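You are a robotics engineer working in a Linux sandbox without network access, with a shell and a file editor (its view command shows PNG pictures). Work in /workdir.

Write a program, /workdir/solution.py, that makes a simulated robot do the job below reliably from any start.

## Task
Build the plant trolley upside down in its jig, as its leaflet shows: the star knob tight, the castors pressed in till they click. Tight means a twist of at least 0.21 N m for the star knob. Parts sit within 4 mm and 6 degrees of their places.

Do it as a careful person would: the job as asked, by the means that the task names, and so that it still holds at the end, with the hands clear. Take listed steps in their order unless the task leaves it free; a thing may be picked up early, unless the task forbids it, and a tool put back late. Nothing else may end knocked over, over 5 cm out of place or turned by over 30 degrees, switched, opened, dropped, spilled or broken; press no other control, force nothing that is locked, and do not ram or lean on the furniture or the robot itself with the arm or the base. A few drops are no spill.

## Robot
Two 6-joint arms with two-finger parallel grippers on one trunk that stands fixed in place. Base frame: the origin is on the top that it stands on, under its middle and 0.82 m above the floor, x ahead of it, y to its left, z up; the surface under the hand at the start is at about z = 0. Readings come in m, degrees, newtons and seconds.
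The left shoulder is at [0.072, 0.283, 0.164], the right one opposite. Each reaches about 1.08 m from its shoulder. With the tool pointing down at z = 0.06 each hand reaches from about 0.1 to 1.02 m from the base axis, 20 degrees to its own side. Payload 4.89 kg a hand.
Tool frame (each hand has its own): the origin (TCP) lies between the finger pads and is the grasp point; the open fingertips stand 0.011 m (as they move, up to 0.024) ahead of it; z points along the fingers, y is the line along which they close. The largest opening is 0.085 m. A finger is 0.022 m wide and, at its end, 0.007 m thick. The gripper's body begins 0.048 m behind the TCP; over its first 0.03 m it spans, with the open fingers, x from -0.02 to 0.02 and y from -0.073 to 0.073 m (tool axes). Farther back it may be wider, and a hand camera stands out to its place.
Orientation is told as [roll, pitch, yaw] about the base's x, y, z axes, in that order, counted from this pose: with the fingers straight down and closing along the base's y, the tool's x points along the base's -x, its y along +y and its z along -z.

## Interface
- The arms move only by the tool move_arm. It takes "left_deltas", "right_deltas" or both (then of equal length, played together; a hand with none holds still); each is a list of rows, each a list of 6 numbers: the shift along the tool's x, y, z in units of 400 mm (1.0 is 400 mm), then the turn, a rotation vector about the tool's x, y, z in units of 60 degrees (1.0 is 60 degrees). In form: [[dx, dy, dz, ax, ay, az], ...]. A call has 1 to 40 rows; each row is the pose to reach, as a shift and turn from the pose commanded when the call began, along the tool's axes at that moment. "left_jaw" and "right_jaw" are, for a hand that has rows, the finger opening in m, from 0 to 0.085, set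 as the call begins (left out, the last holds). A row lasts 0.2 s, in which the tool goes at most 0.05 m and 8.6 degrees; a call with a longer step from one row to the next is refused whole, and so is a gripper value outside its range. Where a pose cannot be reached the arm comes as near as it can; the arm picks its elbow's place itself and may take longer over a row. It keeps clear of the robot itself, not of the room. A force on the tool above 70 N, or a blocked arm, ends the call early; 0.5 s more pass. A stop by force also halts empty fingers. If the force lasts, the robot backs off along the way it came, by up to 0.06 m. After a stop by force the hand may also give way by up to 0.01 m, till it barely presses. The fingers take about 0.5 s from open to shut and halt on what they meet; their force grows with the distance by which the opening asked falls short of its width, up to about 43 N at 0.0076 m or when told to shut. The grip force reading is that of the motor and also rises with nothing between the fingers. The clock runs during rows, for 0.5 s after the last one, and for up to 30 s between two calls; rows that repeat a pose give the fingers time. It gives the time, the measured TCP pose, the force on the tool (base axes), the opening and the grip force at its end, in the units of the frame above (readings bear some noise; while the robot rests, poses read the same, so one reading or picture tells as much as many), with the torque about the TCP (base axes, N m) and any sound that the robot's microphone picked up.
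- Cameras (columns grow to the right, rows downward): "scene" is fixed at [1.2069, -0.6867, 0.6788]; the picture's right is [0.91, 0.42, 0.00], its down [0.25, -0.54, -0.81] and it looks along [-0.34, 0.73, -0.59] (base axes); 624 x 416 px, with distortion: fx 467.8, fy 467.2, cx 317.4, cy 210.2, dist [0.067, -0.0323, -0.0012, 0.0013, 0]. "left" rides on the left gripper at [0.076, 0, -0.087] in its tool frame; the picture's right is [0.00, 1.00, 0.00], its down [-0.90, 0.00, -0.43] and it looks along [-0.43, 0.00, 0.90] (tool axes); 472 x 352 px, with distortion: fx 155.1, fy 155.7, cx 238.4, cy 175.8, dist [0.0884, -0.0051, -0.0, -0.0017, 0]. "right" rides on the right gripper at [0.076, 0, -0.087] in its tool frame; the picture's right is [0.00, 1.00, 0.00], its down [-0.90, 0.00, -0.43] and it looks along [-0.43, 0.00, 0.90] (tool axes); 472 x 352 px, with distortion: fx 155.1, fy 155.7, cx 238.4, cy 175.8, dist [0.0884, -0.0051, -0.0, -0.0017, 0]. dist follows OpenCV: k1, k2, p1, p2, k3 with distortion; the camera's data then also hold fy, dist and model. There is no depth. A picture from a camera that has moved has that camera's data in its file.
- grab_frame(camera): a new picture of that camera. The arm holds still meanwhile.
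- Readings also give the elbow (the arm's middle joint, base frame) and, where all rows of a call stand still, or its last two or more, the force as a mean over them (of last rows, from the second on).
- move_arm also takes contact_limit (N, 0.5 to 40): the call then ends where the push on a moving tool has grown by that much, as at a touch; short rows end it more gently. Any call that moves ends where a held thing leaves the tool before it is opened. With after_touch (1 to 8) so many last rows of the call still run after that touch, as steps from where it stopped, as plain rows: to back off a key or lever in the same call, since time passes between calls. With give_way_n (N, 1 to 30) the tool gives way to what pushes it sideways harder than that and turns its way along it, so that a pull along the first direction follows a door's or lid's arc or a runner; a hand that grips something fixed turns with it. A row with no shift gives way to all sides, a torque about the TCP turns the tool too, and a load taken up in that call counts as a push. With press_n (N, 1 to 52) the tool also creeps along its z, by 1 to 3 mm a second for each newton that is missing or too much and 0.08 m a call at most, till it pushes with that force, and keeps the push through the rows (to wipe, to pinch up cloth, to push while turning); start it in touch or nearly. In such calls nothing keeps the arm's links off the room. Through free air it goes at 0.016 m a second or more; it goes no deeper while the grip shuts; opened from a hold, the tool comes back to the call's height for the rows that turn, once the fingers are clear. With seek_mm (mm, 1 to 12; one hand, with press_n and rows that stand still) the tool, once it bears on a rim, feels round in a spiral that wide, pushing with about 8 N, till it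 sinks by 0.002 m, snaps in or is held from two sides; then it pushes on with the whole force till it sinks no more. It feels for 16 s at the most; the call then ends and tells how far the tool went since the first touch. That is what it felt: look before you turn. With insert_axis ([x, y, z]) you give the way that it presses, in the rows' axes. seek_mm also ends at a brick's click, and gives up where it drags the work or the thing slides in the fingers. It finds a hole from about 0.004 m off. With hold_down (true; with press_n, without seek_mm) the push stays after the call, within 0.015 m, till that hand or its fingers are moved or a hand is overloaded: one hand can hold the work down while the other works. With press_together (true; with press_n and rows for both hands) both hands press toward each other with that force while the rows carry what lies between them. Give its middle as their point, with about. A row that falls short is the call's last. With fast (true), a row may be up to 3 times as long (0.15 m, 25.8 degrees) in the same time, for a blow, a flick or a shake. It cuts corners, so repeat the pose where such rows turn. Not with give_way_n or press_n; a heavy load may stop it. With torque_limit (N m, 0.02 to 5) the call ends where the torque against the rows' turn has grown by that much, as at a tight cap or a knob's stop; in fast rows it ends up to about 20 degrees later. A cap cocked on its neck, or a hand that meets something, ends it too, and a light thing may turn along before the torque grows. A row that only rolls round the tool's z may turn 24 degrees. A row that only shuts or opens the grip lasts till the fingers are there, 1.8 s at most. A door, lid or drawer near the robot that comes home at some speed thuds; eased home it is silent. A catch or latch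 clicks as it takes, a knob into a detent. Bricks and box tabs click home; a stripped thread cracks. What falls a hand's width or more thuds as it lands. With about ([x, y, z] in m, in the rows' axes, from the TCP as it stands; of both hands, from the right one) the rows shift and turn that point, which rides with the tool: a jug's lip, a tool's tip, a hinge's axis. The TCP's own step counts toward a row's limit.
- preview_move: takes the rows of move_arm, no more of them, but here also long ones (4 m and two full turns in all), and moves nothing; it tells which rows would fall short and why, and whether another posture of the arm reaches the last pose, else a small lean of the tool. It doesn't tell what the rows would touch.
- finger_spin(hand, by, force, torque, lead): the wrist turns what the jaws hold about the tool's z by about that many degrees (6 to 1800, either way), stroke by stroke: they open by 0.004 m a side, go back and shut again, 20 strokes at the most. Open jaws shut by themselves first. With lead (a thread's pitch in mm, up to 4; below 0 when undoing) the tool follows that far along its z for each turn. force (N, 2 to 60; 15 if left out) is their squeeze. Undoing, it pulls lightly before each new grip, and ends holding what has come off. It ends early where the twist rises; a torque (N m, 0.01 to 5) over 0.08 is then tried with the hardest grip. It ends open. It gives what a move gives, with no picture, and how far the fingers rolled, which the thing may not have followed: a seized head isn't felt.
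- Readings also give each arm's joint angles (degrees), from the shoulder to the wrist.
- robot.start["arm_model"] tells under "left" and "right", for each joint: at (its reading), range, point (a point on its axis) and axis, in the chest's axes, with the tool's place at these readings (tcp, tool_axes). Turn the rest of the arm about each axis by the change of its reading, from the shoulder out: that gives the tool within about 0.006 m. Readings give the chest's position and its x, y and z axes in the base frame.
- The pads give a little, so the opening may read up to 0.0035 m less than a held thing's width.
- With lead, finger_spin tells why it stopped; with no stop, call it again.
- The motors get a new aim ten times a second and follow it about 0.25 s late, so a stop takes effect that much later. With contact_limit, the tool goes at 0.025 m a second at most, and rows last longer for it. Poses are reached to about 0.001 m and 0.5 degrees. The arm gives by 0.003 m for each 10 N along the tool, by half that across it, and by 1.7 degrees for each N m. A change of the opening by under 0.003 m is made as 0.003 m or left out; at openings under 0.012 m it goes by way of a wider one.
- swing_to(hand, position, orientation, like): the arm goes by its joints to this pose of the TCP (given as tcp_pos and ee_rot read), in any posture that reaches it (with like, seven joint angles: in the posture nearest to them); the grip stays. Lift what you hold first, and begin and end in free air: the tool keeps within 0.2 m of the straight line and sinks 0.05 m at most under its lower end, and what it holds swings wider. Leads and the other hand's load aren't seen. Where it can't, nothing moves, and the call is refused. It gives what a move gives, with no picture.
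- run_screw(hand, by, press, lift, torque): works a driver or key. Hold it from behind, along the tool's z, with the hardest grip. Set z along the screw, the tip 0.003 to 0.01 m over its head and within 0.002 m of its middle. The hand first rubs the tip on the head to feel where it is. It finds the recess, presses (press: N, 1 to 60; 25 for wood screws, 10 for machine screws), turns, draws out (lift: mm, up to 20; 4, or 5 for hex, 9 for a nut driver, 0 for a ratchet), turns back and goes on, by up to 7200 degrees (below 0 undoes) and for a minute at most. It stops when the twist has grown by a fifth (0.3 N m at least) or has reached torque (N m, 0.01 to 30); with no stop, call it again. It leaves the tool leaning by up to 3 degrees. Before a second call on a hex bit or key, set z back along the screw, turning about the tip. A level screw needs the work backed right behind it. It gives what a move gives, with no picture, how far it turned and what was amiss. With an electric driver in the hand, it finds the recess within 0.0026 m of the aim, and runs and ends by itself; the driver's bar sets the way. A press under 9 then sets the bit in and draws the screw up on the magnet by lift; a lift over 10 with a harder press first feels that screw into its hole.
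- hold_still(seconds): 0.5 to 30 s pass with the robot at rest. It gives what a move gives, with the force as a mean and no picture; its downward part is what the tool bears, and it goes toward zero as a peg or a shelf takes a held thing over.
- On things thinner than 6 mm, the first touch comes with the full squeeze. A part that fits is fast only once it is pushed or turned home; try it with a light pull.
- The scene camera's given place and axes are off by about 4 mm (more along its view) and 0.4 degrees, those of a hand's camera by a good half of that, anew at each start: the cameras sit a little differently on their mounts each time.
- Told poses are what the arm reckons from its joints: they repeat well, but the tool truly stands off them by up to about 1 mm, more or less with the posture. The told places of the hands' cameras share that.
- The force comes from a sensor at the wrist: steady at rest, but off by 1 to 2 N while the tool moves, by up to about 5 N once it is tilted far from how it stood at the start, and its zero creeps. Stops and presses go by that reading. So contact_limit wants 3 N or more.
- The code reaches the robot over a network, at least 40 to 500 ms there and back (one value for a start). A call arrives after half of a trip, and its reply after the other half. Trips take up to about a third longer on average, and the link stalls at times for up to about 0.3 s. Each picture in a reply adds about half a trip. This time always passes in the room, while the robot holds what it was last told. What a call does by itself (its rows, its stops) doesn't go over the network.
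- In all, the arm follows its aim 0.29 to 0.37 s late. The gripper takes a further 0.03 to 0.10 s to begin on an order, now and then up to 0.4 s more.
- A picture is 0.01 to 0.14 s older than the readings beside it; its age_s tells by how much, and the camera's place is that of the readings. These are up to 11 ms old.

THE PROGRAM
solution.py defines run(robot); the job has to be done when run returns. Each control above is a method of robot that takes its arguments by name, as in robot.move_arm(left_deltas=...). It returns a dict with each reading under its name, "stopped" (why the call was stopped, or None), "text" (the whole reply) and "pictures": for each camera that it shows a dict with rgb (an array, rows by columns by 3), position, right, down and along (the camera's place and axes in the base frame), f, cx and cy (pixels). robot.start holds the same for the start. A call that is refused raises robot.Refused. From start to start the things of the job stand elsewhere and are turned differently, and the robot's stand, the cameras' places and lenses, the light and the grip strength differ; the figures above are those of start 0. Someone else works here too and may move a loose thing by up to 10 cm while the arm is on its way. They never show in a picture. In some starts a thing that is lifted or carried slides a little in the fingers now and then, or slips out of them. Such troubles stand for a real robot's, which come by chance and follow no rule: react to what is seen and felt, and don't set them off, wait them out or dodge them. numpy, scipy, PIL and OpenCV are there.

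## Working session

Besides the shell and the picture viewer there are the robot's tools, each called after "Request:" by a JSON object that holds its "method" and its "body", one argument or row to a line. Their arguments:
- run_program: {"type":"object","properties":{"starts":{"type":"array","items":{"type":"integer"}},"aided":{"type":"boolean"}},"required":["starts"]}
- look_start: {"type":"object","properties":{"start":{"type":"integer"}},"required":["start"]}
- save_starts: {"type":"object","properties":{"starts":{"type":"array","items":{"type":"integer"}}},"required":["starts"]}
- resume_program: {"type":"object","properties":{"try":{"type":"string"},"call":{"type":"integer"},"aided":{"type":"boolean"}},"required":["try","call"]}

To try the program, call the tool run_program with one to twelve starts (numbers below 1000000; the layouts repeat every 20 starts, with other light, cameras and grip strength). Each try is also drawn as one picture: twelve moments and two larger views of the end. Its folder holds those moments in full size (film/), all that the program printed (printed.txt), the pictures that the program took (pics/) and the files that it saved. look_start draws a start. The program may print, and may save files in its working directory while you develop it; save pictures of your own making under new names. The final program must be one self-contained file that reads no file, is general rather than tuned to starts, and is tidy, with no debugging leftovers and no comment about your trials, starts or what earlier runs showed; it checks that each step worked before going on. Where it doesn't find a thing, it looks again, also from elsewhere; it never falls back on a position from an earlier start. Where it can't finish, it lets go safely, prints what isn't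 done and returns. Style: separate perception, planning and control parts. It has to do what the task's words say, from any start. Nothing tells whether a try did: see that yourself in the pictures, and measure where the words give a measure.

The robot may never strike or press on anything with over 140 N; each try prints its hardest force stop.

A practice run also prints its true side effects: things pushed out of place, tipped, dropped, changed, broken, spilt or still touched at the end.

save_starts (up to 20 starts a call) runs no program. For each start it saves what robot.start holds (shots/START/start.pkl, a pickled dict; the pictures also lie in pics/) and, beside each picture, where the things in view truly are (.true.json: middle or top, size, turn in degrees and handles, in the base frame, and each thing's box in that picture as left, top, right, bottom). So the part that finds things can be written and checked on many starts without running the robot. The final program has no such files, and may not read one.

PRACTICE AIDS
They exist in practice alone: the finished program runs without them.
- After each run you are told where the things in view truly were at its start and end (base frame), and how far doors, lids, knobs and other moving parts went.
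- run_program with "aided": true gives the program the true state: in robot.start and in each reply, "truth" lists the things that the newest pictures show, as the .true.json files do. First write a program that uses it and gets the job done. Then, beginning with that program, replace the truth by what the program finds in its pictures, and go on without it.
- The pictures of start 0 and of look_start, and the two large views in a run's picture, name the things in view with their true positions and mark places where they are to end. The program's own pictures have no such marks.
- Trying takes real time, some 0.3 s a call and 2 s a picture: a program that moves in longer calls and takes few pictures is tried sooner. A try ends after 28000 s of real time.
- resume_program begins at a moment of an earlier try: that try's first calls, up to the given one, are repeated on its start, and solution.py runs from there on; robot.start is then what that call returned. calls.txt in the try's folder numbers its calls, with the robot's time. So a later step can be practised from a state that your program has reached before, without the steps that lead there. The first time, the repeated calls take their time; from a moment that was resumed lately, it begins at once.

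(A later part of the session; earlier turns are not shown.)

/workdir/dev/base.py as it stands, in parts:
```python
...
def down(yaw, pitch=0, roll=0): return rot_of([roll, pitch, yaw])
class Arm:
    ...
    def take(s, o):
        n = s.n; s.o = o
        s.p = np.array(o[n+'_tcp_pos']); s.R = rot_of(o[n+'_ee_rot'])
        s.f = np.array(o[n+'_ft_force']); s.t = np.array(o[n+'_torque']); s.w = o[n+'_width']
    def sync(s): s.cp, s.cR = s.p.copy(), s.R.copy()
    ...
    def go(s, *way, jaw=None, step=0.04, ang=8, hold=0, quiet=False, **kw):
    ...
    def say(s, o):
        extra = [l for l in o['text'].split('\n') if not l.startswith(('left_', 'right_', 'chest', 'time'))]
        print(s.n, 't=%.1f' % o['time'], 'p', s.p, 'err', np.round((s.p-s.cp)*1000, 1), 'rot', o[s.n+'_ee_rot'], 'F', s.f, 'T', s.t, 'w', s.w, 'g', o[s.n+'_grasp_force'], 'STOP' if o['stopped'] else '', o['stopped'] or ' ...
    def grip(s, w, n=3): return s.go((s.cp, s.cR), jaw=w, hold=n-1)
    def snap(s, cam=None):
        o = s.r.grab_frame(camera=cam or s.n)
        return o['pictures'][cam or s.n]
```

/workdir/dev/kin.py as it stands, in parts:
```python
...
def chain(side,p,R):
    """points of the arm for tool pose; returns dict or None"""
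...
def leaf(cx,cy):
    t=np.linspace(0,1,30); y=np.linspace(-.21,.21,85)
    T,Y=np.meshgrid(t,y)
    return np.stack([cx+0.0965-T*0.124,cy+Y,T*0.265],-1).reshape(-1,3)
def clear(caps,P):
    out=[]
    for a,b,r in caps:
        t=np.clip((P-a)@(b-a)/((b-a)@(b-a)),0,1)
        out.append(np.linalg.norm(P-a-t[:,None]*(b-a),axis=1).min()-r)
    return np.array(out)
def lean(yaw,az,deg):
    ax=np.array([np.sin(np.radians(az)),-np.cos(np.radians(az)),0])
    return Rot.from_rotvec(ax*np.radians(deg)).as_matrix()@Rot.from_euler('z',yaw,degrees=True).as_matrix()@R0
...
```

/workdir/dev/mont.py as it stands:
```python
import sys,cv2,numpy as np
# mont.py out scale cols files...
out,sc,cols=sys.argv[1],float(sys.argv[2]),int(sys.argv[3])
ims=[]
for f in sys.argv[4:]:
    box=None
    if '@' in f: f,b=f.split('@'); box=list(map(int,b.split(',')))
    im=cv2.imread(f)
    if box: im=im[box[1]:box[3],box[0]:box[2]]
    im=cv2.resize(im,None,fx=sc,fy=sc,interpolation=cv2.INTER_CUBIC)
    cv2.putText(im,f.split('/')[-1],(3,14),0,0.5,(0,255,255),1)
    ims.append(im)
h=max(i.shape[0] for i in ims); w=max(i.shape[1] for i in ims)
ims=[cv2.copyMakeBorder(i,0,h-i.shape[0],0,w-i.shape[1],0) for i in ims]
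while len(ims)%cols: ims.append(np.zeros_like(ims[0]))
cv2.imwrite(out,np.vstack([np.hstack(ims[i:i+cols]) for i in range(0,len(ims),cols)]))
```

```bash
cd /workdir; sed -i 's/T\*0.124/T*0.159/' dev/kin.py; cat > dev/t4.py <<'EOF'
import sys; sys.path.insert(0,'dev')
from kin import *
for cx,cy in [(0.58,0.046),(0.586,0.09),(0.593,0.137)]:
  P=leaf(cx,cy); print('leaflet',cx,cy)
  for side,name,p in [('left','Rh',(0.855,-0.025,0.06)),('left','far',(0.97,0.09,0.047)),('left','far',(0.97,0.09,0.062)),('left','washer',(0.95,0.2,0.045)),('right','C',(0.855,0.09,0.042)),('left','C',(0.855,0.09,0.042)),('right','far',(0.97,0.09,0.047)),('right','Lh',(0.855,0.205,0.047))]:
    print(side,name,p)
    for az in ([0,-20,-45,-60] if side=='left' else [0,30,60,90]):
            s=''
            for deg in range(0,46,5):
                c=chain(side,np.array(p),lean(0,az,deg))
                s+='    --   ' if c is None else ' %2d:%3.0f/%d'%(deg,clear(c['caps'],P).min()*1000,clear(c['caps'],P).argmin())
            print('    az%4d'%(az),s)
EOF
python3 dev/t4.py
```

```text
leaflet 0.58 0.046
left Rh (0.855, -0.025, 0.06)
    az   0   0:-26/2  5: 14/2 10: 27/2 15: 31/2 20: 28/2 25: 22/2 30: 13/2 35:  1/2 40:-11/2 45:-24/2
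    az -20   0:-26/2  5: 17/2 10: 31/2 15: 35/2 20: 32/2 25: 26/2 30: 16/2 35:  5/2 40: -6/2 45:-18/2
    az -45   0:-26/2  5: 17/2 10: 32/2 15: 37/2 20: 36/2 25: 32/2 30: 24/2 35: 16/2 40:  7/2 45:  0/2
    az -60   0:-26/2  5: 14/2 10: 30/2 15: 37/2 20: 38/2 25: 36/2 30: 32/2 35: 28/2 40: 24/2 45: 22/2
left far (0.97, 0.09, 0.047)
    az   0     --       --       --    15: 10/2 20: 14/2 25: 17/2 30: 16/2 35: 12/2 40:  6/2 45: -1/2
    az -20     --       --       --    15: 17/1 20: 32/2 25: 37/2 30: 38/2 35: 38/2 40: 36/2 45: 34/2
    az -45     --       --       --    15:  8/1 20: 29/1 25: 46/1 30: 57/1 35: 63/1 40: 64/1 45: 62/1
    az -60     --       --       --       --    20: 12/1 25: 27/1 30: 38/1 35: 44/1 40: 46/1 45: 44/1
left far (0.97, 0.09, 0.062)
    az   0     --       --       --    15: 10/2 20: 18/2 25: 22/2 30: 22/2 35: 17/2 40: 11/2 45:  4/2
    az -20     --       --       --    15: 18/1 20: 35/2 25: 41/2 30: 43/2 35: 42/2 40: 40/2 45: 37/2
    az -45     --       --       --    15:  8/1 20: 32/1 25: 51/1 30: 63/1 35: 70/1 40: 72/1 45: 70/1
    az -60     --       --       --       --    20: 13/1 25: 31/1 30: 43/1 35: 50/1 40: 53/1 45: 51/1
left washer (0.95, 0.2, 0.045)
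    az   0     --     5: 32/1 10: 61/1 15: 82/1 20: 86/2 25: 83/2 30: 78/2 35: 73/2 40: 68/2 45: 53/4
    az -20     --     5: 32/1 10: 62/1 15: 83/1 20: 98/1 25:103/2 30:102/2 35: 98/4 40: 79/4 45: 61/4
    az -45     --     5: 26/1 10: 52/1 15: 72/1 20: 85/1 25: 95/1 30:101/1 35:103/1 40:102/1 45: 98/1
    az -60     --     5: 19/1 10: 41/1 15: 58/1 20: 70/1 25: 80/1 30: 86/1 35: 89/1 40: 89/1 45: 87/1
right C (0.855, 0.09, 0.042)
    az   0     --       --    10:-15/2 15: -6/2 20: -3/2 25: -5/2 30:-11/2 35:-20/2 40:-31/2 45:-37/2
    az  30     --       --    10:  2/2 15: 12/2 20: 16/2 25: 15/2 30: 11/2 35:  7/2 40:  4/2 45: -5/4
    az  60     --       --    10: 10/2 15: 25/2 20: 34/2 25: 41/2 30: 45/2 35: 49/2 40: 53/2 45: 44/4
    az  90     --       --       --    15: 26/2 20: 40/2 25: 52/2 30: 63/2 35: 72/2 40: 76/1 45: 74/1
left C (0.855, 0.09, 0.042)
    az   0   0: 52/2  5: 54/2 10: 52/2 15: 45/2 20: 36/2 25: 25/2 30: 13/2 35: -0/2 40:-13/2 45:-27/4
    az -20   0: 52/2  5: 56/2 10: 56/2 15: 51/2 20: 44/2 25: 36/2 30: 28/2 35: 17/4 40: -2/4 45:-20/4
    az -45   0: 52/2  5: 59/2 10: 62/2 15: 62/2 20: 61/2 25: 60/2 30: 59/2 35: 44/4 40: 27/4 45: 10/4
    az -60   0: 52/2  5: 60/2 10: 66/2 15: 69/2 20: 71/2 25: 73/2 30: 76/2 35: 69/4 40: 54/4 45: 40/4
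right far (0.97, 0.09, 0.047)
    az   0     --       --       --       --       --       --       --       --       --    45:-36/2
    az  30     --       --       --       --       --       --       --    35: 15/2 40: 20/2 45: 21/2
    az  60     --       --       --       --       --       --       --       --       --    45: 43/1
    az  90     --       --       --       --       --       --       --       --       --       --   
right Lh (0.855, 0.205, 0.047)
    az   0     --       --       --       --       --       --       --    35:-34/2 40:-36/2 45:-35/2
    az  30     --       --       --       --       --    25:-35/2 30:-34/2 35:-36/2 40:-38/2 45:-35/2
    az  60     --       --       --       --       --       --    30:-31/2 35:-23/2 40:-19/2 45:-16/2
    az  90     --       --       --       --       --       --       --       --       --    45:  8/2
leaflet 0.586 0.09
left Rh (0.855, -0.025, 0.06)
    az   0   0:-25/2  5: 13/2 10: 26/2 15: 29/2 20: 26/2 25: 19/2 30: 10/2 35: -2/2 40:-15/2 45:-28/2
    az -20   0:-25/2  5: 16/2 10: 30/2 15: 33/2 20: 30/2 25: 23/2 30: 13/2 35:  2/2 40:-10/2 45:-22/2
    az -45   0:-25/2  5: 16/2 10: 31/2 15: 35/2 20: 34/2 25: 29/2 30: 22/2 35: 12/2 40:  2/2 45: -9/2
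    az -60   0:-25/2  5: 14/2 10: 29/2 15: 35/2 20: 36/2 25: 33/2 30: 27/2 35: 20/2 40: 11/2 45:  1/2
left far (0.97, 0.09, 0.047)
    az   0     --       --       --    15:-34/2 20:-11/2 25: -2/2 30: -0/2 35: -4/2 40:-10/2 45:-19/2
    az -20     --       --       --    15:-19/2 20: -0/2 25:  8/2 30:  9/2 35:  6/2 40:  2/2 45: -4/2
    az -45     --       --       --    15:-10/2 20:  6/2 25: 18/2 30: 25/2 35: 29/2 40: 31/2 45: 33/2
    az -60     --       --       --       --    20:  6/2 25: 20/2 30: 31/2 35: 38/2 40: 44/2 45: 46/1
left far (0.97, 0.09, 0.062)
    az   0     --       --       --    15:-32/2 20: -4/2 25:  6/2 30:  7/2 35:  4/2 40: -2/2 45:-11/2
    az -20     --       --       --    15:-16/2 20:  6/2 25: 15/2 30: 16/2 35: 13/2 40:  8/2 45:  2/2
    az -45     --       --       --    15: -9/2 20: 11/2 25: 23/2 30: 30/2 35: 33/2 40: 35/2 45: 36/2
    az -60     --       --       --       --    20:  8/2 25: 24/2 30: 35/2 35: 42/2 40: 47/2 45: 51/2
left washer (0.95, 0.2, 0.045)
    az   0     --     5: 33/1 10: 49/2 15: 53/2 20: 52/2 25: 48/2 30: 42/2 35: 35/2 40: 28/2 45: 21/2
    az -20     --     5: 33/1 10: 56/2 15: 63/2 20: 65/2 25: 65/2 30: 63/2 35: 61/2 40: 59/2 45: 55/4
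    az -45     --     5: 28/1 10: 54/1 15: 72/2 20: 79/2 25: 85/2 30: 89/2 35: 92/2 40: 95/2 45: 88/4
    az -60     --     5: 21/1 10: 44/1 15: 61/1 20: 73/1 25: 82/1 30: 86/1 35: 88/1 40: 87/1 45: 82/1
right C (0.855, 0.09, 0.042)
    az   0     --       --    10: 21/2 15: 20/2 20: 16/2 25: 10/2 30:  2/2 35: -7/2 40:-17/2 45:-27/4
    az  30     --       --    10: 36/2 15: 41/2 20: 43/2 25: 42/2 30: 41/2 35: 26/4 40:  7/4 45:-10/4
    az  60     --       --    10: 47/2 15: 58/2 20: 67/2 25: 74/2 30: 80/2 35: 67/4 40: 52/4 45: 38/4
    az  90     --       --       --    15: 64/2 20: 78/2 25: 86/1 30: 91/1 35: 93/1 40: 94/1 45: 93/1
left C (0.855, 0.09, 0.042)
    az   0   0: 43/2  5: 47/2 10: 45/2 15: 40/2 20: 31/2 25: 20/2 30:  7/2 35: -6/2 40:-19/2 45:-32/4
    az -20   0: 43/2  5: 48/2 10: 46/2 15: 41/2 20: 32/2 25: 21/2 30:  9/2 35: -4/2 40:-16/2 45:-26/2
    az -45   0: 43/2  5: 48/2 10: 48/2 15: 45/2 20: 40/2 25: 33/2 30: 27/2 35: 22/2 40: 20/2 45:  5/4
    az -60   0: 43/2  5: 48/2 10: 50/2 15: 49/2 20: 47/2 25: 44/2 30: 42/2 35: 41/2 40: 42/2 45: 35/4
right far (0.97, 0.09, 0.047)
    az   0     --       --       --       --       --       --       --       --       --    45: -9/2
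    az  30     --       --       --       --       --       --       --    35: 53/2 40: 56/2 45: 57/2
    az  60     --       --       --       --       --       --       --       --       --    45: 61/1
    az  90     --       --       --       --       --       --       --       --       --       --   
right Lh (0.855, 0.205, 0.047)
    az   0     --       --       --       --       --       --       --    35:-35/2 40:-37/2 45:-35/2
    az  30     --       --       --       --       --    25:-35/2 30:-33/2 35:-33/2 40:-34/2 45:-36/2
    az  60     --       --       --       --       --       --    30:  3/2 35: 10/2 40: 14/2 45: 17/2
    az  90     --       --       --       --       --       --       --       --       --    45: 46/2
leaflet 0.593 0.137
left Rh (0.855, -0.025, 0.06)
    az   0   0:-25/2  5: 12/2 10: 24/2 15: 27/2 20: 24/2 25: 17/2 30:  6/2 35: -6/2 40:-19/2 45:-32/2
    az -20   0:-25/2  5: 15/2 10: 28/2 15: 31/2 20: 27/2 25: 20/2 30: 10/2 35: -2/2 40:-14/2 45:-27/2
    az -45   0:-25/2  5: 15/2 10: 29/2 15: 33/2 20: 32/2 25: 26/2 30: 18/2 35:  8/2 40: -3/2 45:-14/2
    az -60   0:-25/2  5: 13/2 10: 27/2 15: 33/2 20: 34/2 25: 30/2 30: 24/2 35: 16/2 40:  7/2 45: -3/2
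left far (0.97, 0.09, 0.047)
    az   0     --       --       --    15:-37/2 20:-12/2 25: -3/2 30: -3/2 35: -7/2 40:-13/2 45:-22/2
    az -20     --       --       --    15:-27/2 20: -5/2 25:  3/2 30:  3/2 35: -1/2 40: -7/2 45:-15/2
    az -45     --       --       --    15:-36/2 20:-10/2 25:  1/2 30:  4/2 35:  2/2 40: -2/2 45: -6/2
    az -60     --       --       --       --    20:-28/2 25:-10/2 30: -2/2 35:  2/2 40:  4/2 45:  6/2
left far (0.97, 0.09, 0.062)
    az   0     --       --       --    15:-33/2 20: -5/2 25:  4/2 30:  5/2 35:  1/2 40: -6/2 45:-14/2
    az -20     --       --       --    15:-22/2 20:  2/2 25: 10/2 30: 11/2 35:  7/2 40:  1/2 45: -8/2
    az -45     --       --       --    15:-37/2 20: -4/2 25:  8/2 30: 11/2 35: 10/2 40:  6/2 45:  1/2
    az -60     --       --       --       --    20:-23/2 25: -4/2 30:  5/2 35:  9/2 40: 10/2 45: 11/2
left washer (0.95, 0.2, 0.045)
    az   0     --     5:  7/2 10: 24/2 15: 30/2 20: 30/2 25: 26/2 30: 18/2 35:  9/2 40: -1/2 45:-12/2
    az -20     --     5:  9/2 10: 28/2 15: 35/2 20: 37/2 25: 34/2 30: 29/2 35: 23/2 40: 18/2 45: 14/2
    az -45     --     5:  8/2 10: 28/2 15: 39/2 20: 45/2 25: 48/2 30: 50/2 35: 51/2 40: 52/2 45: 53/2
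    az -60     --     5:  4/2 10: 25/2 15: 38/2 20: 47/2 25: 54/2 30: 59/2 35: 63/2 40: 67/2 45: 71/2
right C (0.855, 0.09, 0.042)
    az   0     --       --    10: 58/2 15: 56/2 20: 50/2 25: 42/2 30: 28/4 35:  7/4 40:-14/4 45:-34/4
    az  30     --       --    10: 74/2 15: 78/2 20: 78/2 25: 59/4 30: 39/4 35: 19/4 40:  1/4 45:-16/4
    az  60     --       --    10: 86/2 15: 96/2 20:105/2 25: 90/4 30: 76/4 35: 61/4 40: 47/4 45: 33/4
    az  90     --       --       --    15: 95/1 20:104/1 25:111/1 30:117/1 35:121/1 40:119/4 45:113/4
left C (0.855, 0.09, 0.042)
    az   0   0: 41/2  5: 45/2 10: 43/2 15: 36/2 20: 27/2 25: 16/2 30:  3/2 35:-10/2 40:-24/2 45:-38/4
    az -20   0: 41/2  5: 45/2 10: 44/2 15: 38/2 20: 29/2 25: 17/2 30:  5/2 35: -9/2 40:-21/2 45:-34/2
    az -45   0: 41/2  5: 46/2 10: 46/2 15: 42/2 20: 34/2 25: 25/2 30: 14/2 35:  3/2 40: -9/2 45:-19/2
    az -60   0: 41/2  5: 46/2 10: 47/2 15: 44/2 20: 39/2 25: 32/2 30: 23/2 35: 14/2 40:  7/2 45:  3/2
right far (0.97, 0.09, 0.047)
    az   0     --       --       --       --       --       --       --       --       --    45: 28/2
    az  30     --       --       --       --       --       --       --    35: 93/2 40: 90/1 45: 83/4
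    az  60     --       --       --       --       --       --       --       --       --    45: 92/1
    az  90     --       --       --       --       --       --       --       --       --       --   
right Lh (0.855, 0.205, 0.047)
    az   0     --       --       --       --       --       --       --    35:-36/2 40:-36/2 45:-36/2
    az  30     --       --       --       --       --    25: -3/2 30:  0/2 35: -1/2 40: -5/2 45:-10/2
    az  60     --       --       --       --       --       --    30: 39/2 35: 45/2 40: 49/2 45: 39/4
    az  90     --       --       --       --       --       --       --       --       --    45: 85/2
```

```bash
cd /workdir; cat >> dev/base.py <<'EOF'
def lean(yaw, az=0, deg=0):
    ax = np.array([np.sin(np.radians(az)), -np.cos(np.radians(az)), 0])
    return Rot.from_rotvec(ax*np.radians(deg)).as_matrix() @ down(yaw)
def truth(robot, *names, cam='scene'):
    o = robot.grab_frame(camera=cam)
    for t in o.get('truth', []):
        if any(n in t['name'] for n in names): print('   TRUE', t['name'], t['centre'], t['yaw'], t['tilt'], t['foot_top_z'])
EOF
sed -i "s/if not l.startswith(('left_', 'right_', 'chest', 'time'))/if not l.startswith(('left_', 'right_', 'chest', 'time', 'left joints', 'right joints'))/; s/, extra, list(o.get('pictures', {})))/, extra or '')/" dev/base.py
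cat > dev/e2.py <<'EOF'
def run(robot):
    st = robot.start
    L, R = Arm(robot, 'left', st), Arm(robot, 'right', st)
    L.go(([0.62, 0.33, 0.36], down(0)), ([0.80, 0.33, 0.25], down(-60)))
    L.go(([0.78, 0.17, 0.2], lean(-175,180,0)))
    for y,z in ((0.185,0.06),(-0.03,0.06),(0.03,0.13),(0.13,0.13),(-0.07,0.13),(0.03,0.21),(-0.07,0.21),(0.13,0.21),(0.24,0.21)):
        x=0.683-0.6*z
        n=np.array([0.857,0,0.515])
        L.go((np.array([x,y,z])+n*0.035, lean(-178,180,33)),hold=1)
        L.snap()
    L.go(([0.78, 0.17, 0.25], lean(-175,180,0)))
    L.go(([0.78, 0.28, 0.15], down(-90)))
    for w in (0.085,0.07,0.055,0.044,0.03,0.022,0.0):
        L.go(([0.76, 0.27, 0.042], down(0)), jaw=w, hold=2, quiet=True)
        L.go(([0.76, 0.27, 0.015], down(0)), contact_limit=3, step=0.002)
    L.go(([0.76, 0.27, 0.12], down(0)), jaw=0.085)
    # castor
    L.go(([0.84, 0.356, 0.13], down(-90)))
    L.go(([0.84, 0.356, 0.075], down(-90)), jaw=0.06)
    L.grip(0.0)
    L.snap()
    L.go(([0.84, 0.356, 0.12], down(-90)),step=0.01)
    L.snap()
    truth(robot,'castor')
    L.go(([0.84, 0.25, 0.33], down(-90)))
    R.go(([0.57, -0.18, 0.36], down(0)), ([0.78, -0.2, 0.33], down(0)))
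    R.go(([0.80, -0.05, 0.35], lean(90,90,65)))
    L.go(([0.82, 0.06, 0.37], down(0)))
    R.snap()
    L.go(([0.82, 0.06, 0.37], down(-90)))
    R.snap()
    L.go(([0.82, 0.06, 0.37], down(-170)))
    R.snap()
    L.snap()
EOF
cat dev/base.py dev/e2.py > solution.py
```

```text
(no output)
```

Request:
{"method": "run_program", "body": {
  "starts": [0],
  "aided": true
}}

```text
start 0: the program ran to its end; ended at 87 s after 54 calls; force stops 0; side effects: tr castor2 is still touched; picture: runs/004_start0/film.png
truly, at the start (base frame, m): cross beam middle [0.855, -0.125, 0.024], turned 180.0 degrees; wide washer middle [0.95, 0.2, 0.026], turned 90.0 degrees; end guard middle [0.926, -0.295, 0.021], turned 180.0 degrees; castor socket middle [0.955, 0.305, 0.027], turned 90.0 degrees; end guard middle [0.93, -0.204, 0.021], turned 90.0 degrees; castor socket middle [0.955, 0.365, 0.027], turned 90.0 degrees; end guard middle [0.82, -0.299, 0.021], turned -90.0 degrees; castor socket middle [0.955, 0.425, 0.027], turned 90.0 degrees; end guard middle [0.816, -0.207, 0.021], turned 180.0 degrees; castor socket middle [0.955, 0.485, 0.027], turned 90.0 degrees; star knob middle [0.76, 0.2, 0.023], turned 90.0 degrees; twin castor middle [0.755, 0.354, 0.049], turned 90.0 degrees; twin castor middle [0.755, 0.469, 0.049], turned 90.0 degrees; twin castor middle [0.84, 0.354, 0.049], turned 90.0 degrees; twin castor middle [0.84, 0.469, 0.049], turned 90.0 degrees; pencil middle [0.425, -0.14, 0.004], turned -95.0 degrees
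truly, at the end (base frame, m): cross beam middle [0.855, -0.125, 0.024], turned 180.0 degrees; wide washer middle [0.95, 0.2, 0.026], turned 90.0 degrees; end guard middle [0.926, -0.295, 0.021], turned 180.0 degrees; castor socket middle [0.955, 0.305, 0.027], turned 90.0 degrees; end guard middle [0.93, -0.204, 0.021], turned 90.0 degrees; castor socket middle [0.955, 0.365, 0.027], turned 90.0 degrees; end guard middle [0.82, -0.299, 0.021], turned -90.0 degrees; castor socket middle [0.955, 0.425, 0.027], turned 90.0 degrees; end guard middle [0.816, -0.207, 0.021], turned 180.0 degrees; castor socket middle [0.955, 0.485, 0.027], turned 90.0 degrees; star knob middle [0.76, 0.2, 0.023], turned 90.0 degrees; twin castor middle [0.755, 0.354, 0.049], turned 90.0 degrees; twin castor middle [0.755, 0.469, 0.049], turned 90.0 degrees; twin castor middle [0.829, 0.172, 0.319], turned -4.0 degrees; twin castor middle [0.84, 0.469, 0.049], turned 90.0 degrees; studded beam middle [0.855, 0.09, 0.03], turned 90.0 degrees
orce on the tool changed by as much as was asked; the commanded pose now lies on the row's line, as far along as the tool got"]
left t=59.5 p [0.7599 0.2703 0.1202] err [-0.1  0.3  0.2] rot [0.3, 0.4, 0.3] F [-0.2  0.3 -0.3] T [-0.05 -0.01 -0.01] w 0.0852 g 0.0   
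left t=62.8 p [0.8404 0.3562 0.1296] err [ 0.4  0.2 -0.4] rot [-0.4, -0.2, -89.8] F [-0.3  0.5 -0.1] T [-0.07 -0.05  0.02] w 0.0852 g 0.0   
left t=64.0 p [0.8407 0.3563 0.0747] err [ 0.7  0.3 -0.3] rot [-0.4, -0.2, -90.2] F [0.1 0.2 0.1] T [-0.04  0.01  0.01] w 0.0604 g 0.1   
left t=65.7 p [0.8406 0.3563 0.0746] err [ 0.6  0.3 -0.4] rot [-0.4, -0.2, -90.2] F [-0.2  0.3  0. ] T [-0.03 -0.01  0.01] w 0.0381 g 42.5   
left t=68.0 p [0.8403 0.3563 0.1201] err [0.3 0.3 0.1] rot [-0.4, -0.2, -90.2] F [ 0.   0.1 -0.8] T [-0.03  0.    0.  ] w 0.0381 g 42.9   
   TRUE castor socket [0.955, 0.305, 0.027] 90.0 0 [0.014, 0.04]
   TRUE castor socket [0.955, 0.365, 0.027] 90.0 0 [0.014, 0.04]
   TRUE castor socket [0.955, 0.425, 0.027] 90.0 0 [0.014, 0.04]
   TRUE castor socket [0.955, 0.485, 0.027] 90.0 0 [0.014, 0.04]
   TRUE twin castor [0.755, 0.354, 0.049] 90.0 2 [0.015, 0.083]
   TRUE twin castor [0.755, 0.469, 0.049] 90.0 2 [0.015, 0.083]
   TRUE twin castor [0.84, 0.354, 0.095] 90.0 2 [0.061, 0.129]
   TRUE twin castor [0.84, 0.469, 0.049] 90.0 2 [0.015, 0.083]
left t=70.9 p [0.841  0.2498 0.3291] err [ 1.  -0.2 -0.9] rot [-0.4, -0.2, -90.2] F [ 0.   0.3 -1.1] T [-0.03  0.01  0.  ] w 0.0381 g 42.4   
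right t=73.6 p [ 0.7801 -0.1998  0.3289] err [ 0.1  0.2 -1.1] rot [0.1, 0.2, 0.0] F [-0.2  0.1 -0.4] T [-0.02 -0.04 -0.01] w 0.0852 g 0.1   
right t=77.3 p [ 0.8001 -0.0504  0.3506] err [ 0.1 -0.4  0.6] rot [-0.4, -65.1, 90.0] F [ 1.1 -1.9  1.3] T [-0.17  0.09  0.25] w 0.0852 g 0.0   
left t=79.3 p [0.8309 0.1714 0.3445] err [ 10.9 111.4 -25.5] rot [0.1, 0.1, -52.4] F [ 0.1  0.4 -0.8] T [-0.06  0.03  0.01] w 0.0381 g 42.6   ['left hand out of reach, approached as far as the arm can: row 6 (row 6: joint 3 at its end (1 is at the shoulder); short by 0.017 m and 8.0 degrees)']
left t=83.0 p [0.831  0.1715 0.345 ] err [ 11.  111.5 -25. ] rot [0.1, 0.1, -142.3] F [ 0.1  0.  -0.3] T [0.   0.02 0.01] w 0.0381 g 42.5   
left t=85.6 p [0.8313 0.1714 0.3446] err [ 11.3 111.4 -25.4] rot [0.1, 0.1, 176.3] F [-0.2  0.1 -0.8] T [-0.01 -0.03  0.01] w 0.0381 g 42.8   ['left hand out of reach, approached as far as the arm can: row 7 (row 7: joint 3, 6 at its end (1 is at the shoulder); short by 0.0 m and 10.0 degrees)']
```

```bash
cd /workdir; cut -c1-260 runs/004_start0/printed.txt | sed -n 10,23p; ls runs/004_start0/pics/*.png | tr '\n' ' '
```

```text
left t=24.7 p [0.5866 0.1306 0.2279] err [-0.4  0.6 -0.1] rot [-1.1, -33.0, -177.6] F [-1.2 -0.7 -0.4] T [ 0.1  -0.11 -0.06] w 0.0852 g 0.0   
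left t=26.8 p [0.5865 0.2404 0.2282] err [-0.5  0.4  0.2] rot [-1.1, -33.0, -177.6] F [-1.5 -1.1  0.2] T [ 0.16 -0.18 -0.09] w 0.0852 g 0.0   
left t=29.3 p [0.7798 0.1703 0.2498] err [-0.2  0.3 -0.2] rot [-0.1, -0.1, -175.1] F [ 0.   0.6 -0.3] T [-0.1   0.02  0.02] w 0.0852 g 0.0   
left t=32.4 p [0.7798 0.2803 0.1494] err [-0.2  0.3 -0.6] rot [-0.1, -0.1, -89.9] F [0.1 0.1 0.7] T [-0.02 -0.01  0.03] w 0.0852 g 0.0   
left t=37.5 p [0.7611 0.2704 0.0466] err [0. 0. 0.] rot [0.5, 0.0, -0.1] F [ 1.5 -0.1  3. ] T [ 0.11  0.   -0.09] w 0.0852 g 0.1 STOP stopped in row 2 (left hand): the force on the tool changed by as much as was asked; the commanded pose now lies on the row's 
left t=40.2 p [0.7592 0.2695 0.0464] err [0. 0. 0.] rot [0.3, -0.1, 0.1] F [ 1.4 -0.1  3.8] T [ 0.12  0.05 -0.06] w 0.0704 g 0.7 STOP stopped in row 3 (left hand): the force on the tool changed by as much as was asked; the commanded pose now lies on the row's 
left t=43.8 p [0.7597 0.2701 0.0326] err [0. 0. 0.] rot [-0.7, 0.1, 0.2] F [0.2 0.  0.6] T [-0.02  0.06  0.02] w 0.0556 g 0.0 STOP stopped in row 7 (left hand): the force on the tool changed by as much as was asked; the commanded pose now lies on the row's lin
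left t=47.3 p [0.7597 0.2699 0.0343] err [0. 0. 0.] rot [-0.2, 0.2, -0.3] F [-0.3  0.1  0. ] T [-0.02 -0.02  0.01] w 0.0444 g 0.0 STOP stopped in row 6 (left hand): the force on the tool changed by as much as was asked; the commanded pose now lies on the row's
left t=51.3 p [0.7602 0.2699 0.0357] err [0. 0. 0.] rot [0.0, -0.2, 0.2] F [-0.3  0.3  0.4] T [-0.05 -0.03  0.01] w 0.0296 g 0.0 STOP stopped in row 6 (left hand): the force on the tool changed by as much as was asked; the commanded pose now lies on the row's 
left t=54.7 p [0.76   0.2701 0.0364] err [0. 0. 0.] rot [0.0, -0.1, -0.3] F [-0.1  0.9  0.8] T [-0.12  0.02  0.01] w 0.0224 g 0.1 STOP stopped in row 6 (left hand): the force on the tool changed by as much as was asked; the commanded pose now lies on the row's
left t=58.0 p [0.7598 0.2699 0.0363] err [0. 0. 0.] rot [0.0, -0.2, 0.2] F [0.2 0.  0.4] T [0.01 0.04 0.01] w 0.0 g 33.3 STOP stopped in row 5 (left hand): the force on the tool changed by as much as was asked; the commanded pose now lies on the row's line, as
left t=59.5 p [0.7599 0.2703 0.1202] err [-0.1  0.3  0.2] rot [0.3, 0.4, 0.3] F [-0.2  0.3 -0.3] T [-0.05 -0.01 -0.01] w 0.0852 g 0.0   
left t=62.8 p [0.8404 0.3562 0.1296] err [ 0.4  0.2 -0.4] rot [-0.4, -0.2, -89.8] F [-0.3  0.5 -0.1] T [-0.07 -0.05  0.02] w 0.0852 g 0.0   
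left t=64.0 p [0.8407 0.3563 0.0747] err [ 0.7  0.3 -0.3] rot [-0.4, -0.2, -90.2] F [0.1 0.2 0.1] T [-0.04  0.01  0.01] w 0.0604 g 0.1   
runs/004_start0/pics/000_left.png runs/004_start0/pics/000_right.png runs/004_start0/pics/000_scene.png runs/004_start0/pics/005_left.png runs/004_start0/pics/007_left.png runs/004_start0/pics/010_left.png runs/004_start0/pics/012_left.png runs/004_start0/pics/014_left.png runs/004_start0/pics/017_left.png runs/004_start0/pics/019_left.png runs/004_start0/pics/021_left.png runs/004_start0/pics/024_left.png runs/004_start0/pics/051_left.png runs/004_start0/pics/054_left.png runs/004_start0/pics/055_scene.png runs/004_start0/pics/061_right.png runs/004_start0/pics/064_right.png runs/004_start0/pics/066_right.png runs/004_start0/pics/067_left.png 
```

```bash
cd /workdir; P=runs/004_start0/pics; B=160,95,320,215; python3 dev/mont.py pics/a.png 4 3 $(for k in 005 007 010 012 014 017 019 021 024; do echo $P/${k}_left.png@$B; done); python3 dev/mont.py pics/b.png 4 3 $P/051_left.png@160,135,320,255 $P/054_left.png@160,135,320,255 $P/067_left.png@160,135,320,255  $P/061_right.png@160,105,320,225 $P/064_right.png@160,105,320,225 $P/066_right.png@160,105,320,225
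```

```text
(no output)
```

View /workdir/pics/a.png

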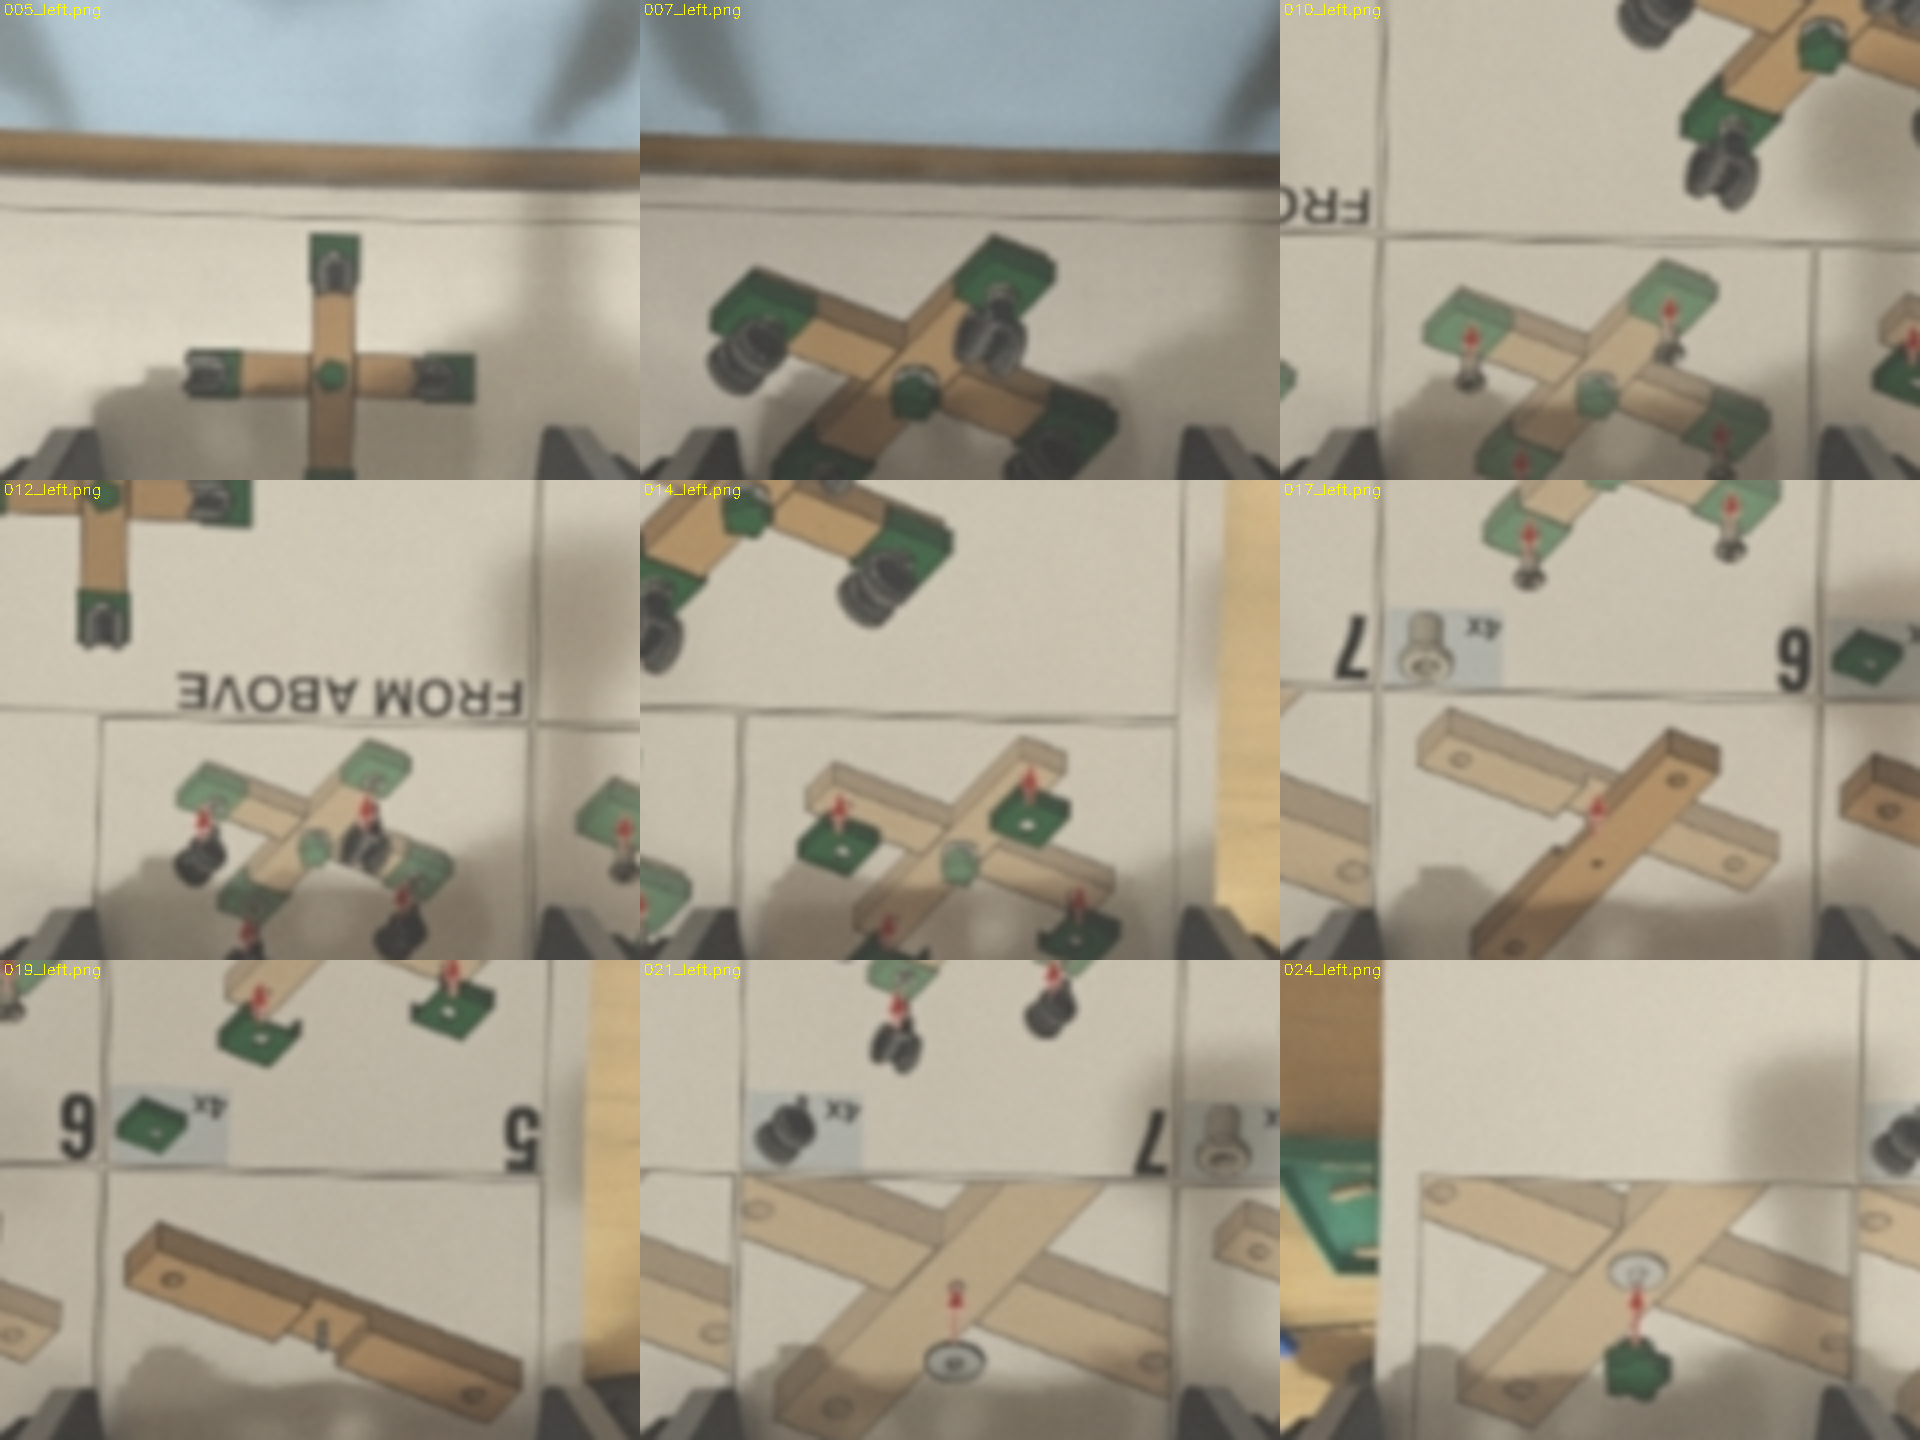

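View /workdir/pics/b.png

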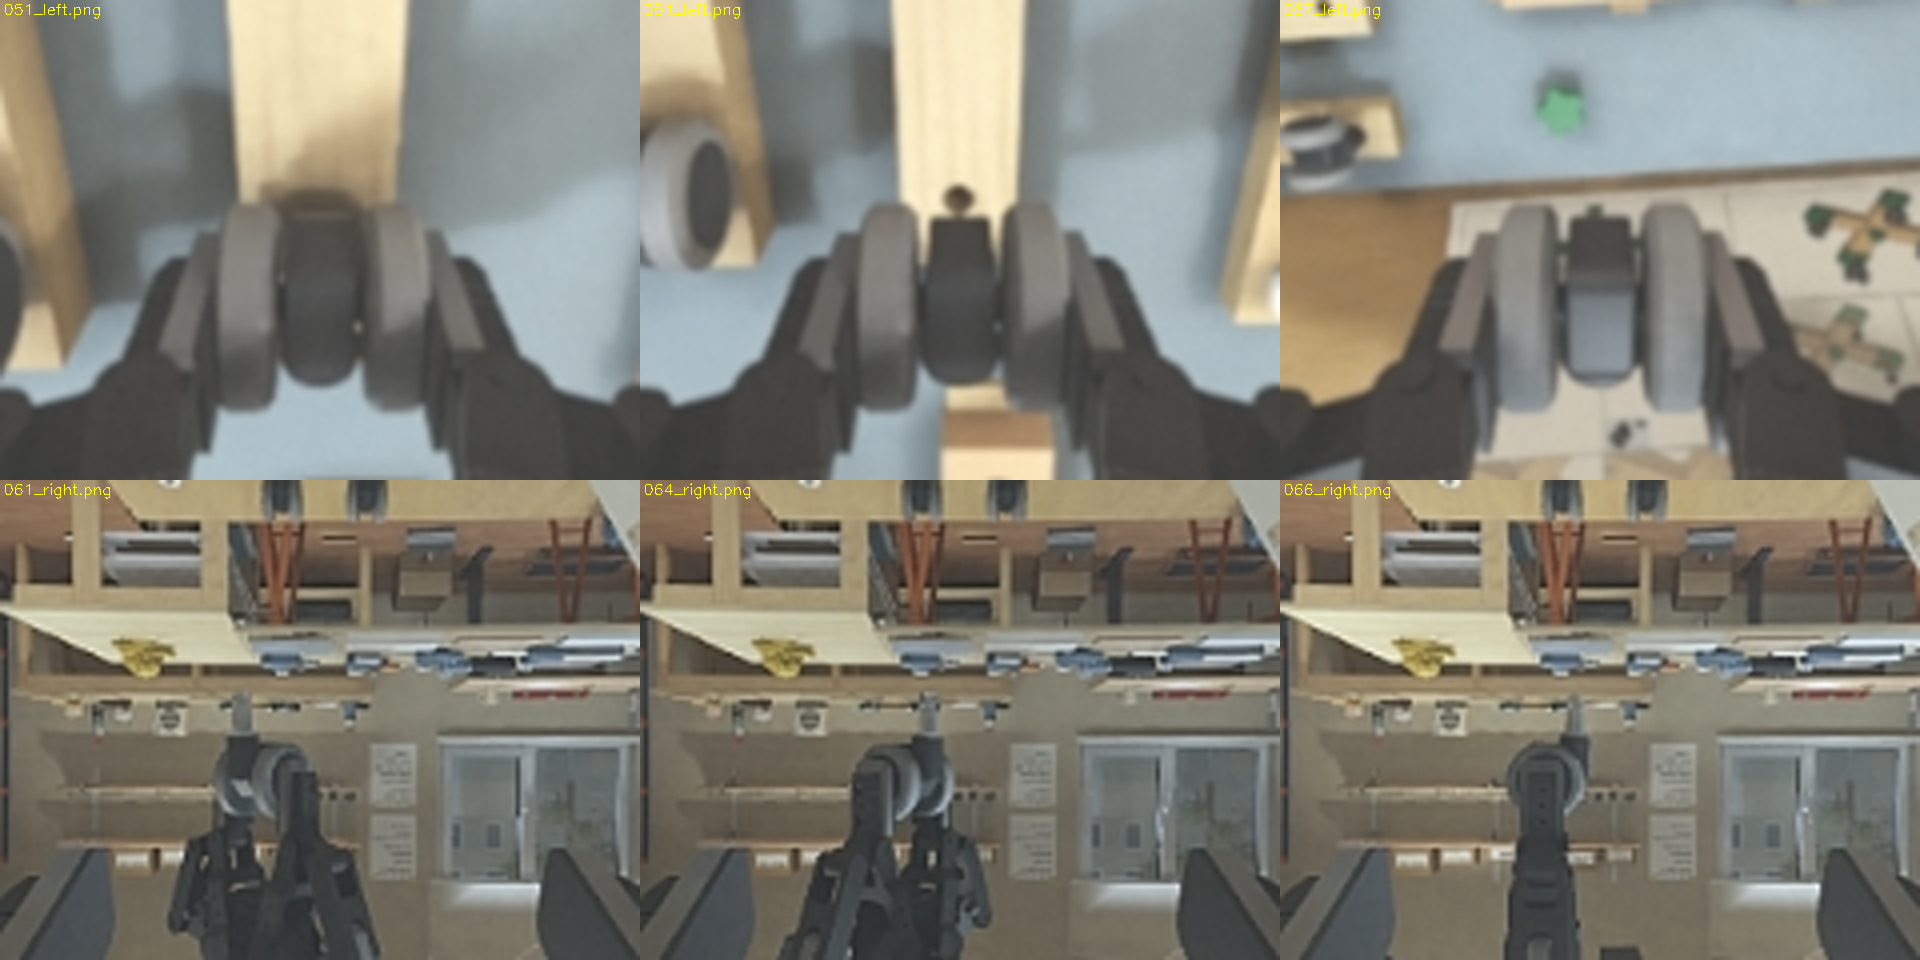

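```bash
cd /workdir; cat >> dev/base.py <<'EOF'
def ext(w): return np.interp(w, [0, 0.022, 0.03, 0.044, 0.055, 0.07, 0.085], [0.0243, 0.0243, 0.0237, 0.0223, 0.0206, 0.0165, 0.011])
def tcp(tip, R, w): return np.array(tip, float) - ext(w)*R[:, 2]
Z = np.array([0, 0, 1.0])
EOF
cat > dev/e3.py <<'EOF'
def beam(robot, R):
    Q = lean(0, 0, 12)
    g = tcp([0.808, -0.125, 0.019], Q, 0.044)
    R.go(([0.57, -0.18, 0.36], down(0)), ([0.78, -0.2, 0.33], down(0)), (g+0.06*Z, Q), jaw=0.065)
    R.go((g, Q), step=0.02, hold=1)
    R.grip(0.0)
    R.go((g+0.05*Z, Q), step=0.02)
    R.snap(); truth(robot, 'beam')
    t = g+[0, 0.215, 0]
    R.go((t+0.05*Z, Q), (t+0.03*Z, Q), hold=2)
    R.snap(); truth(robot, 'beam', 'leaf')
    R.go((t-0.003*Z, Q), step=0.003, contact_limit=6)
    R.snap(); truth(robot, 'beam')
    R.grip(0.065)
    R.go((t+0.06*Z, Q), ([0.75, -0.25, 0.2], down(0)))
    truth(robot, 'beam')
def washer(robot, L):
    Q = lean(-15, -15, 13)
    g = tcp([0.95, 0.2, 0.0215], Q, 0.03)
    L.go(([0.62, 0.33, 0.36], down(0)), ([0.80, 0.33, 0.25], down(0)), (g+0.05*Z, Q), jaw=0.05)
    L.go((g, Q), step=0.02, hold=1)
    L.grip(0.0)
    L.snap()
    L.go((g+0.05*Z, Q), step=0.02)
    L.snap(); truth(robot, 'washer')
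    t = g+[-0.095, -0.11, 0.012]
    L.go((t+0.04*Z, Q), (t+0.018*Z, Q), hold=2)
    L.snap(); truth(robot, 'washer')
    L.go((t, Q), step=0.003, contact_limit=4)
    L.snap(); truth(robot, 'washer')
    L.grip(0.05)
    L.go((t+0.05*Z, Q))
    L.snap(); truth(robot, 'washer')
def knob(robot, L):
    Q = lean(0)
    g = tcp([0.76, 0.2011, 0.021], Q, 0.031)
    L.go((g+0.06*Z, Q), jaw=0.05)
    L.go((g, Q), step=0.02, hold=1)
    L.grip(0.0)
    L.snap()
    L.go((g+0.06*Z, Q), step=0.02)
    L.snap(); truth(robot, 'knob')
    t = g+[0.095, -0.11, 0.027]
    L.go((t+0.04*Z, Q), (t+0.016*Z, Q), hold=2)
    L.snap(); truth(robot, 'knob')
    L.go((t, Q), step=0.003, contact_limit=4)
    L.snap(); truth(robot, 'knob')
    for i in range(3):
        o = robot.finger_spin(hand='left', by=1800, force=20, torque=0.3, lead=1.0); L.take(o); L.sync(); L.say(o)
        truth(robot, 'knob')
def run(robot):
    st = robot.start
    L, R = Arm(robot, 'left', st), Arm(robot, 'right', st)
    beam(robot, R); washer(robot, L); knob(robot, L)
EOF
cat dev/base.py dev/e3.py > solution.py
```

```text
(no output)
```

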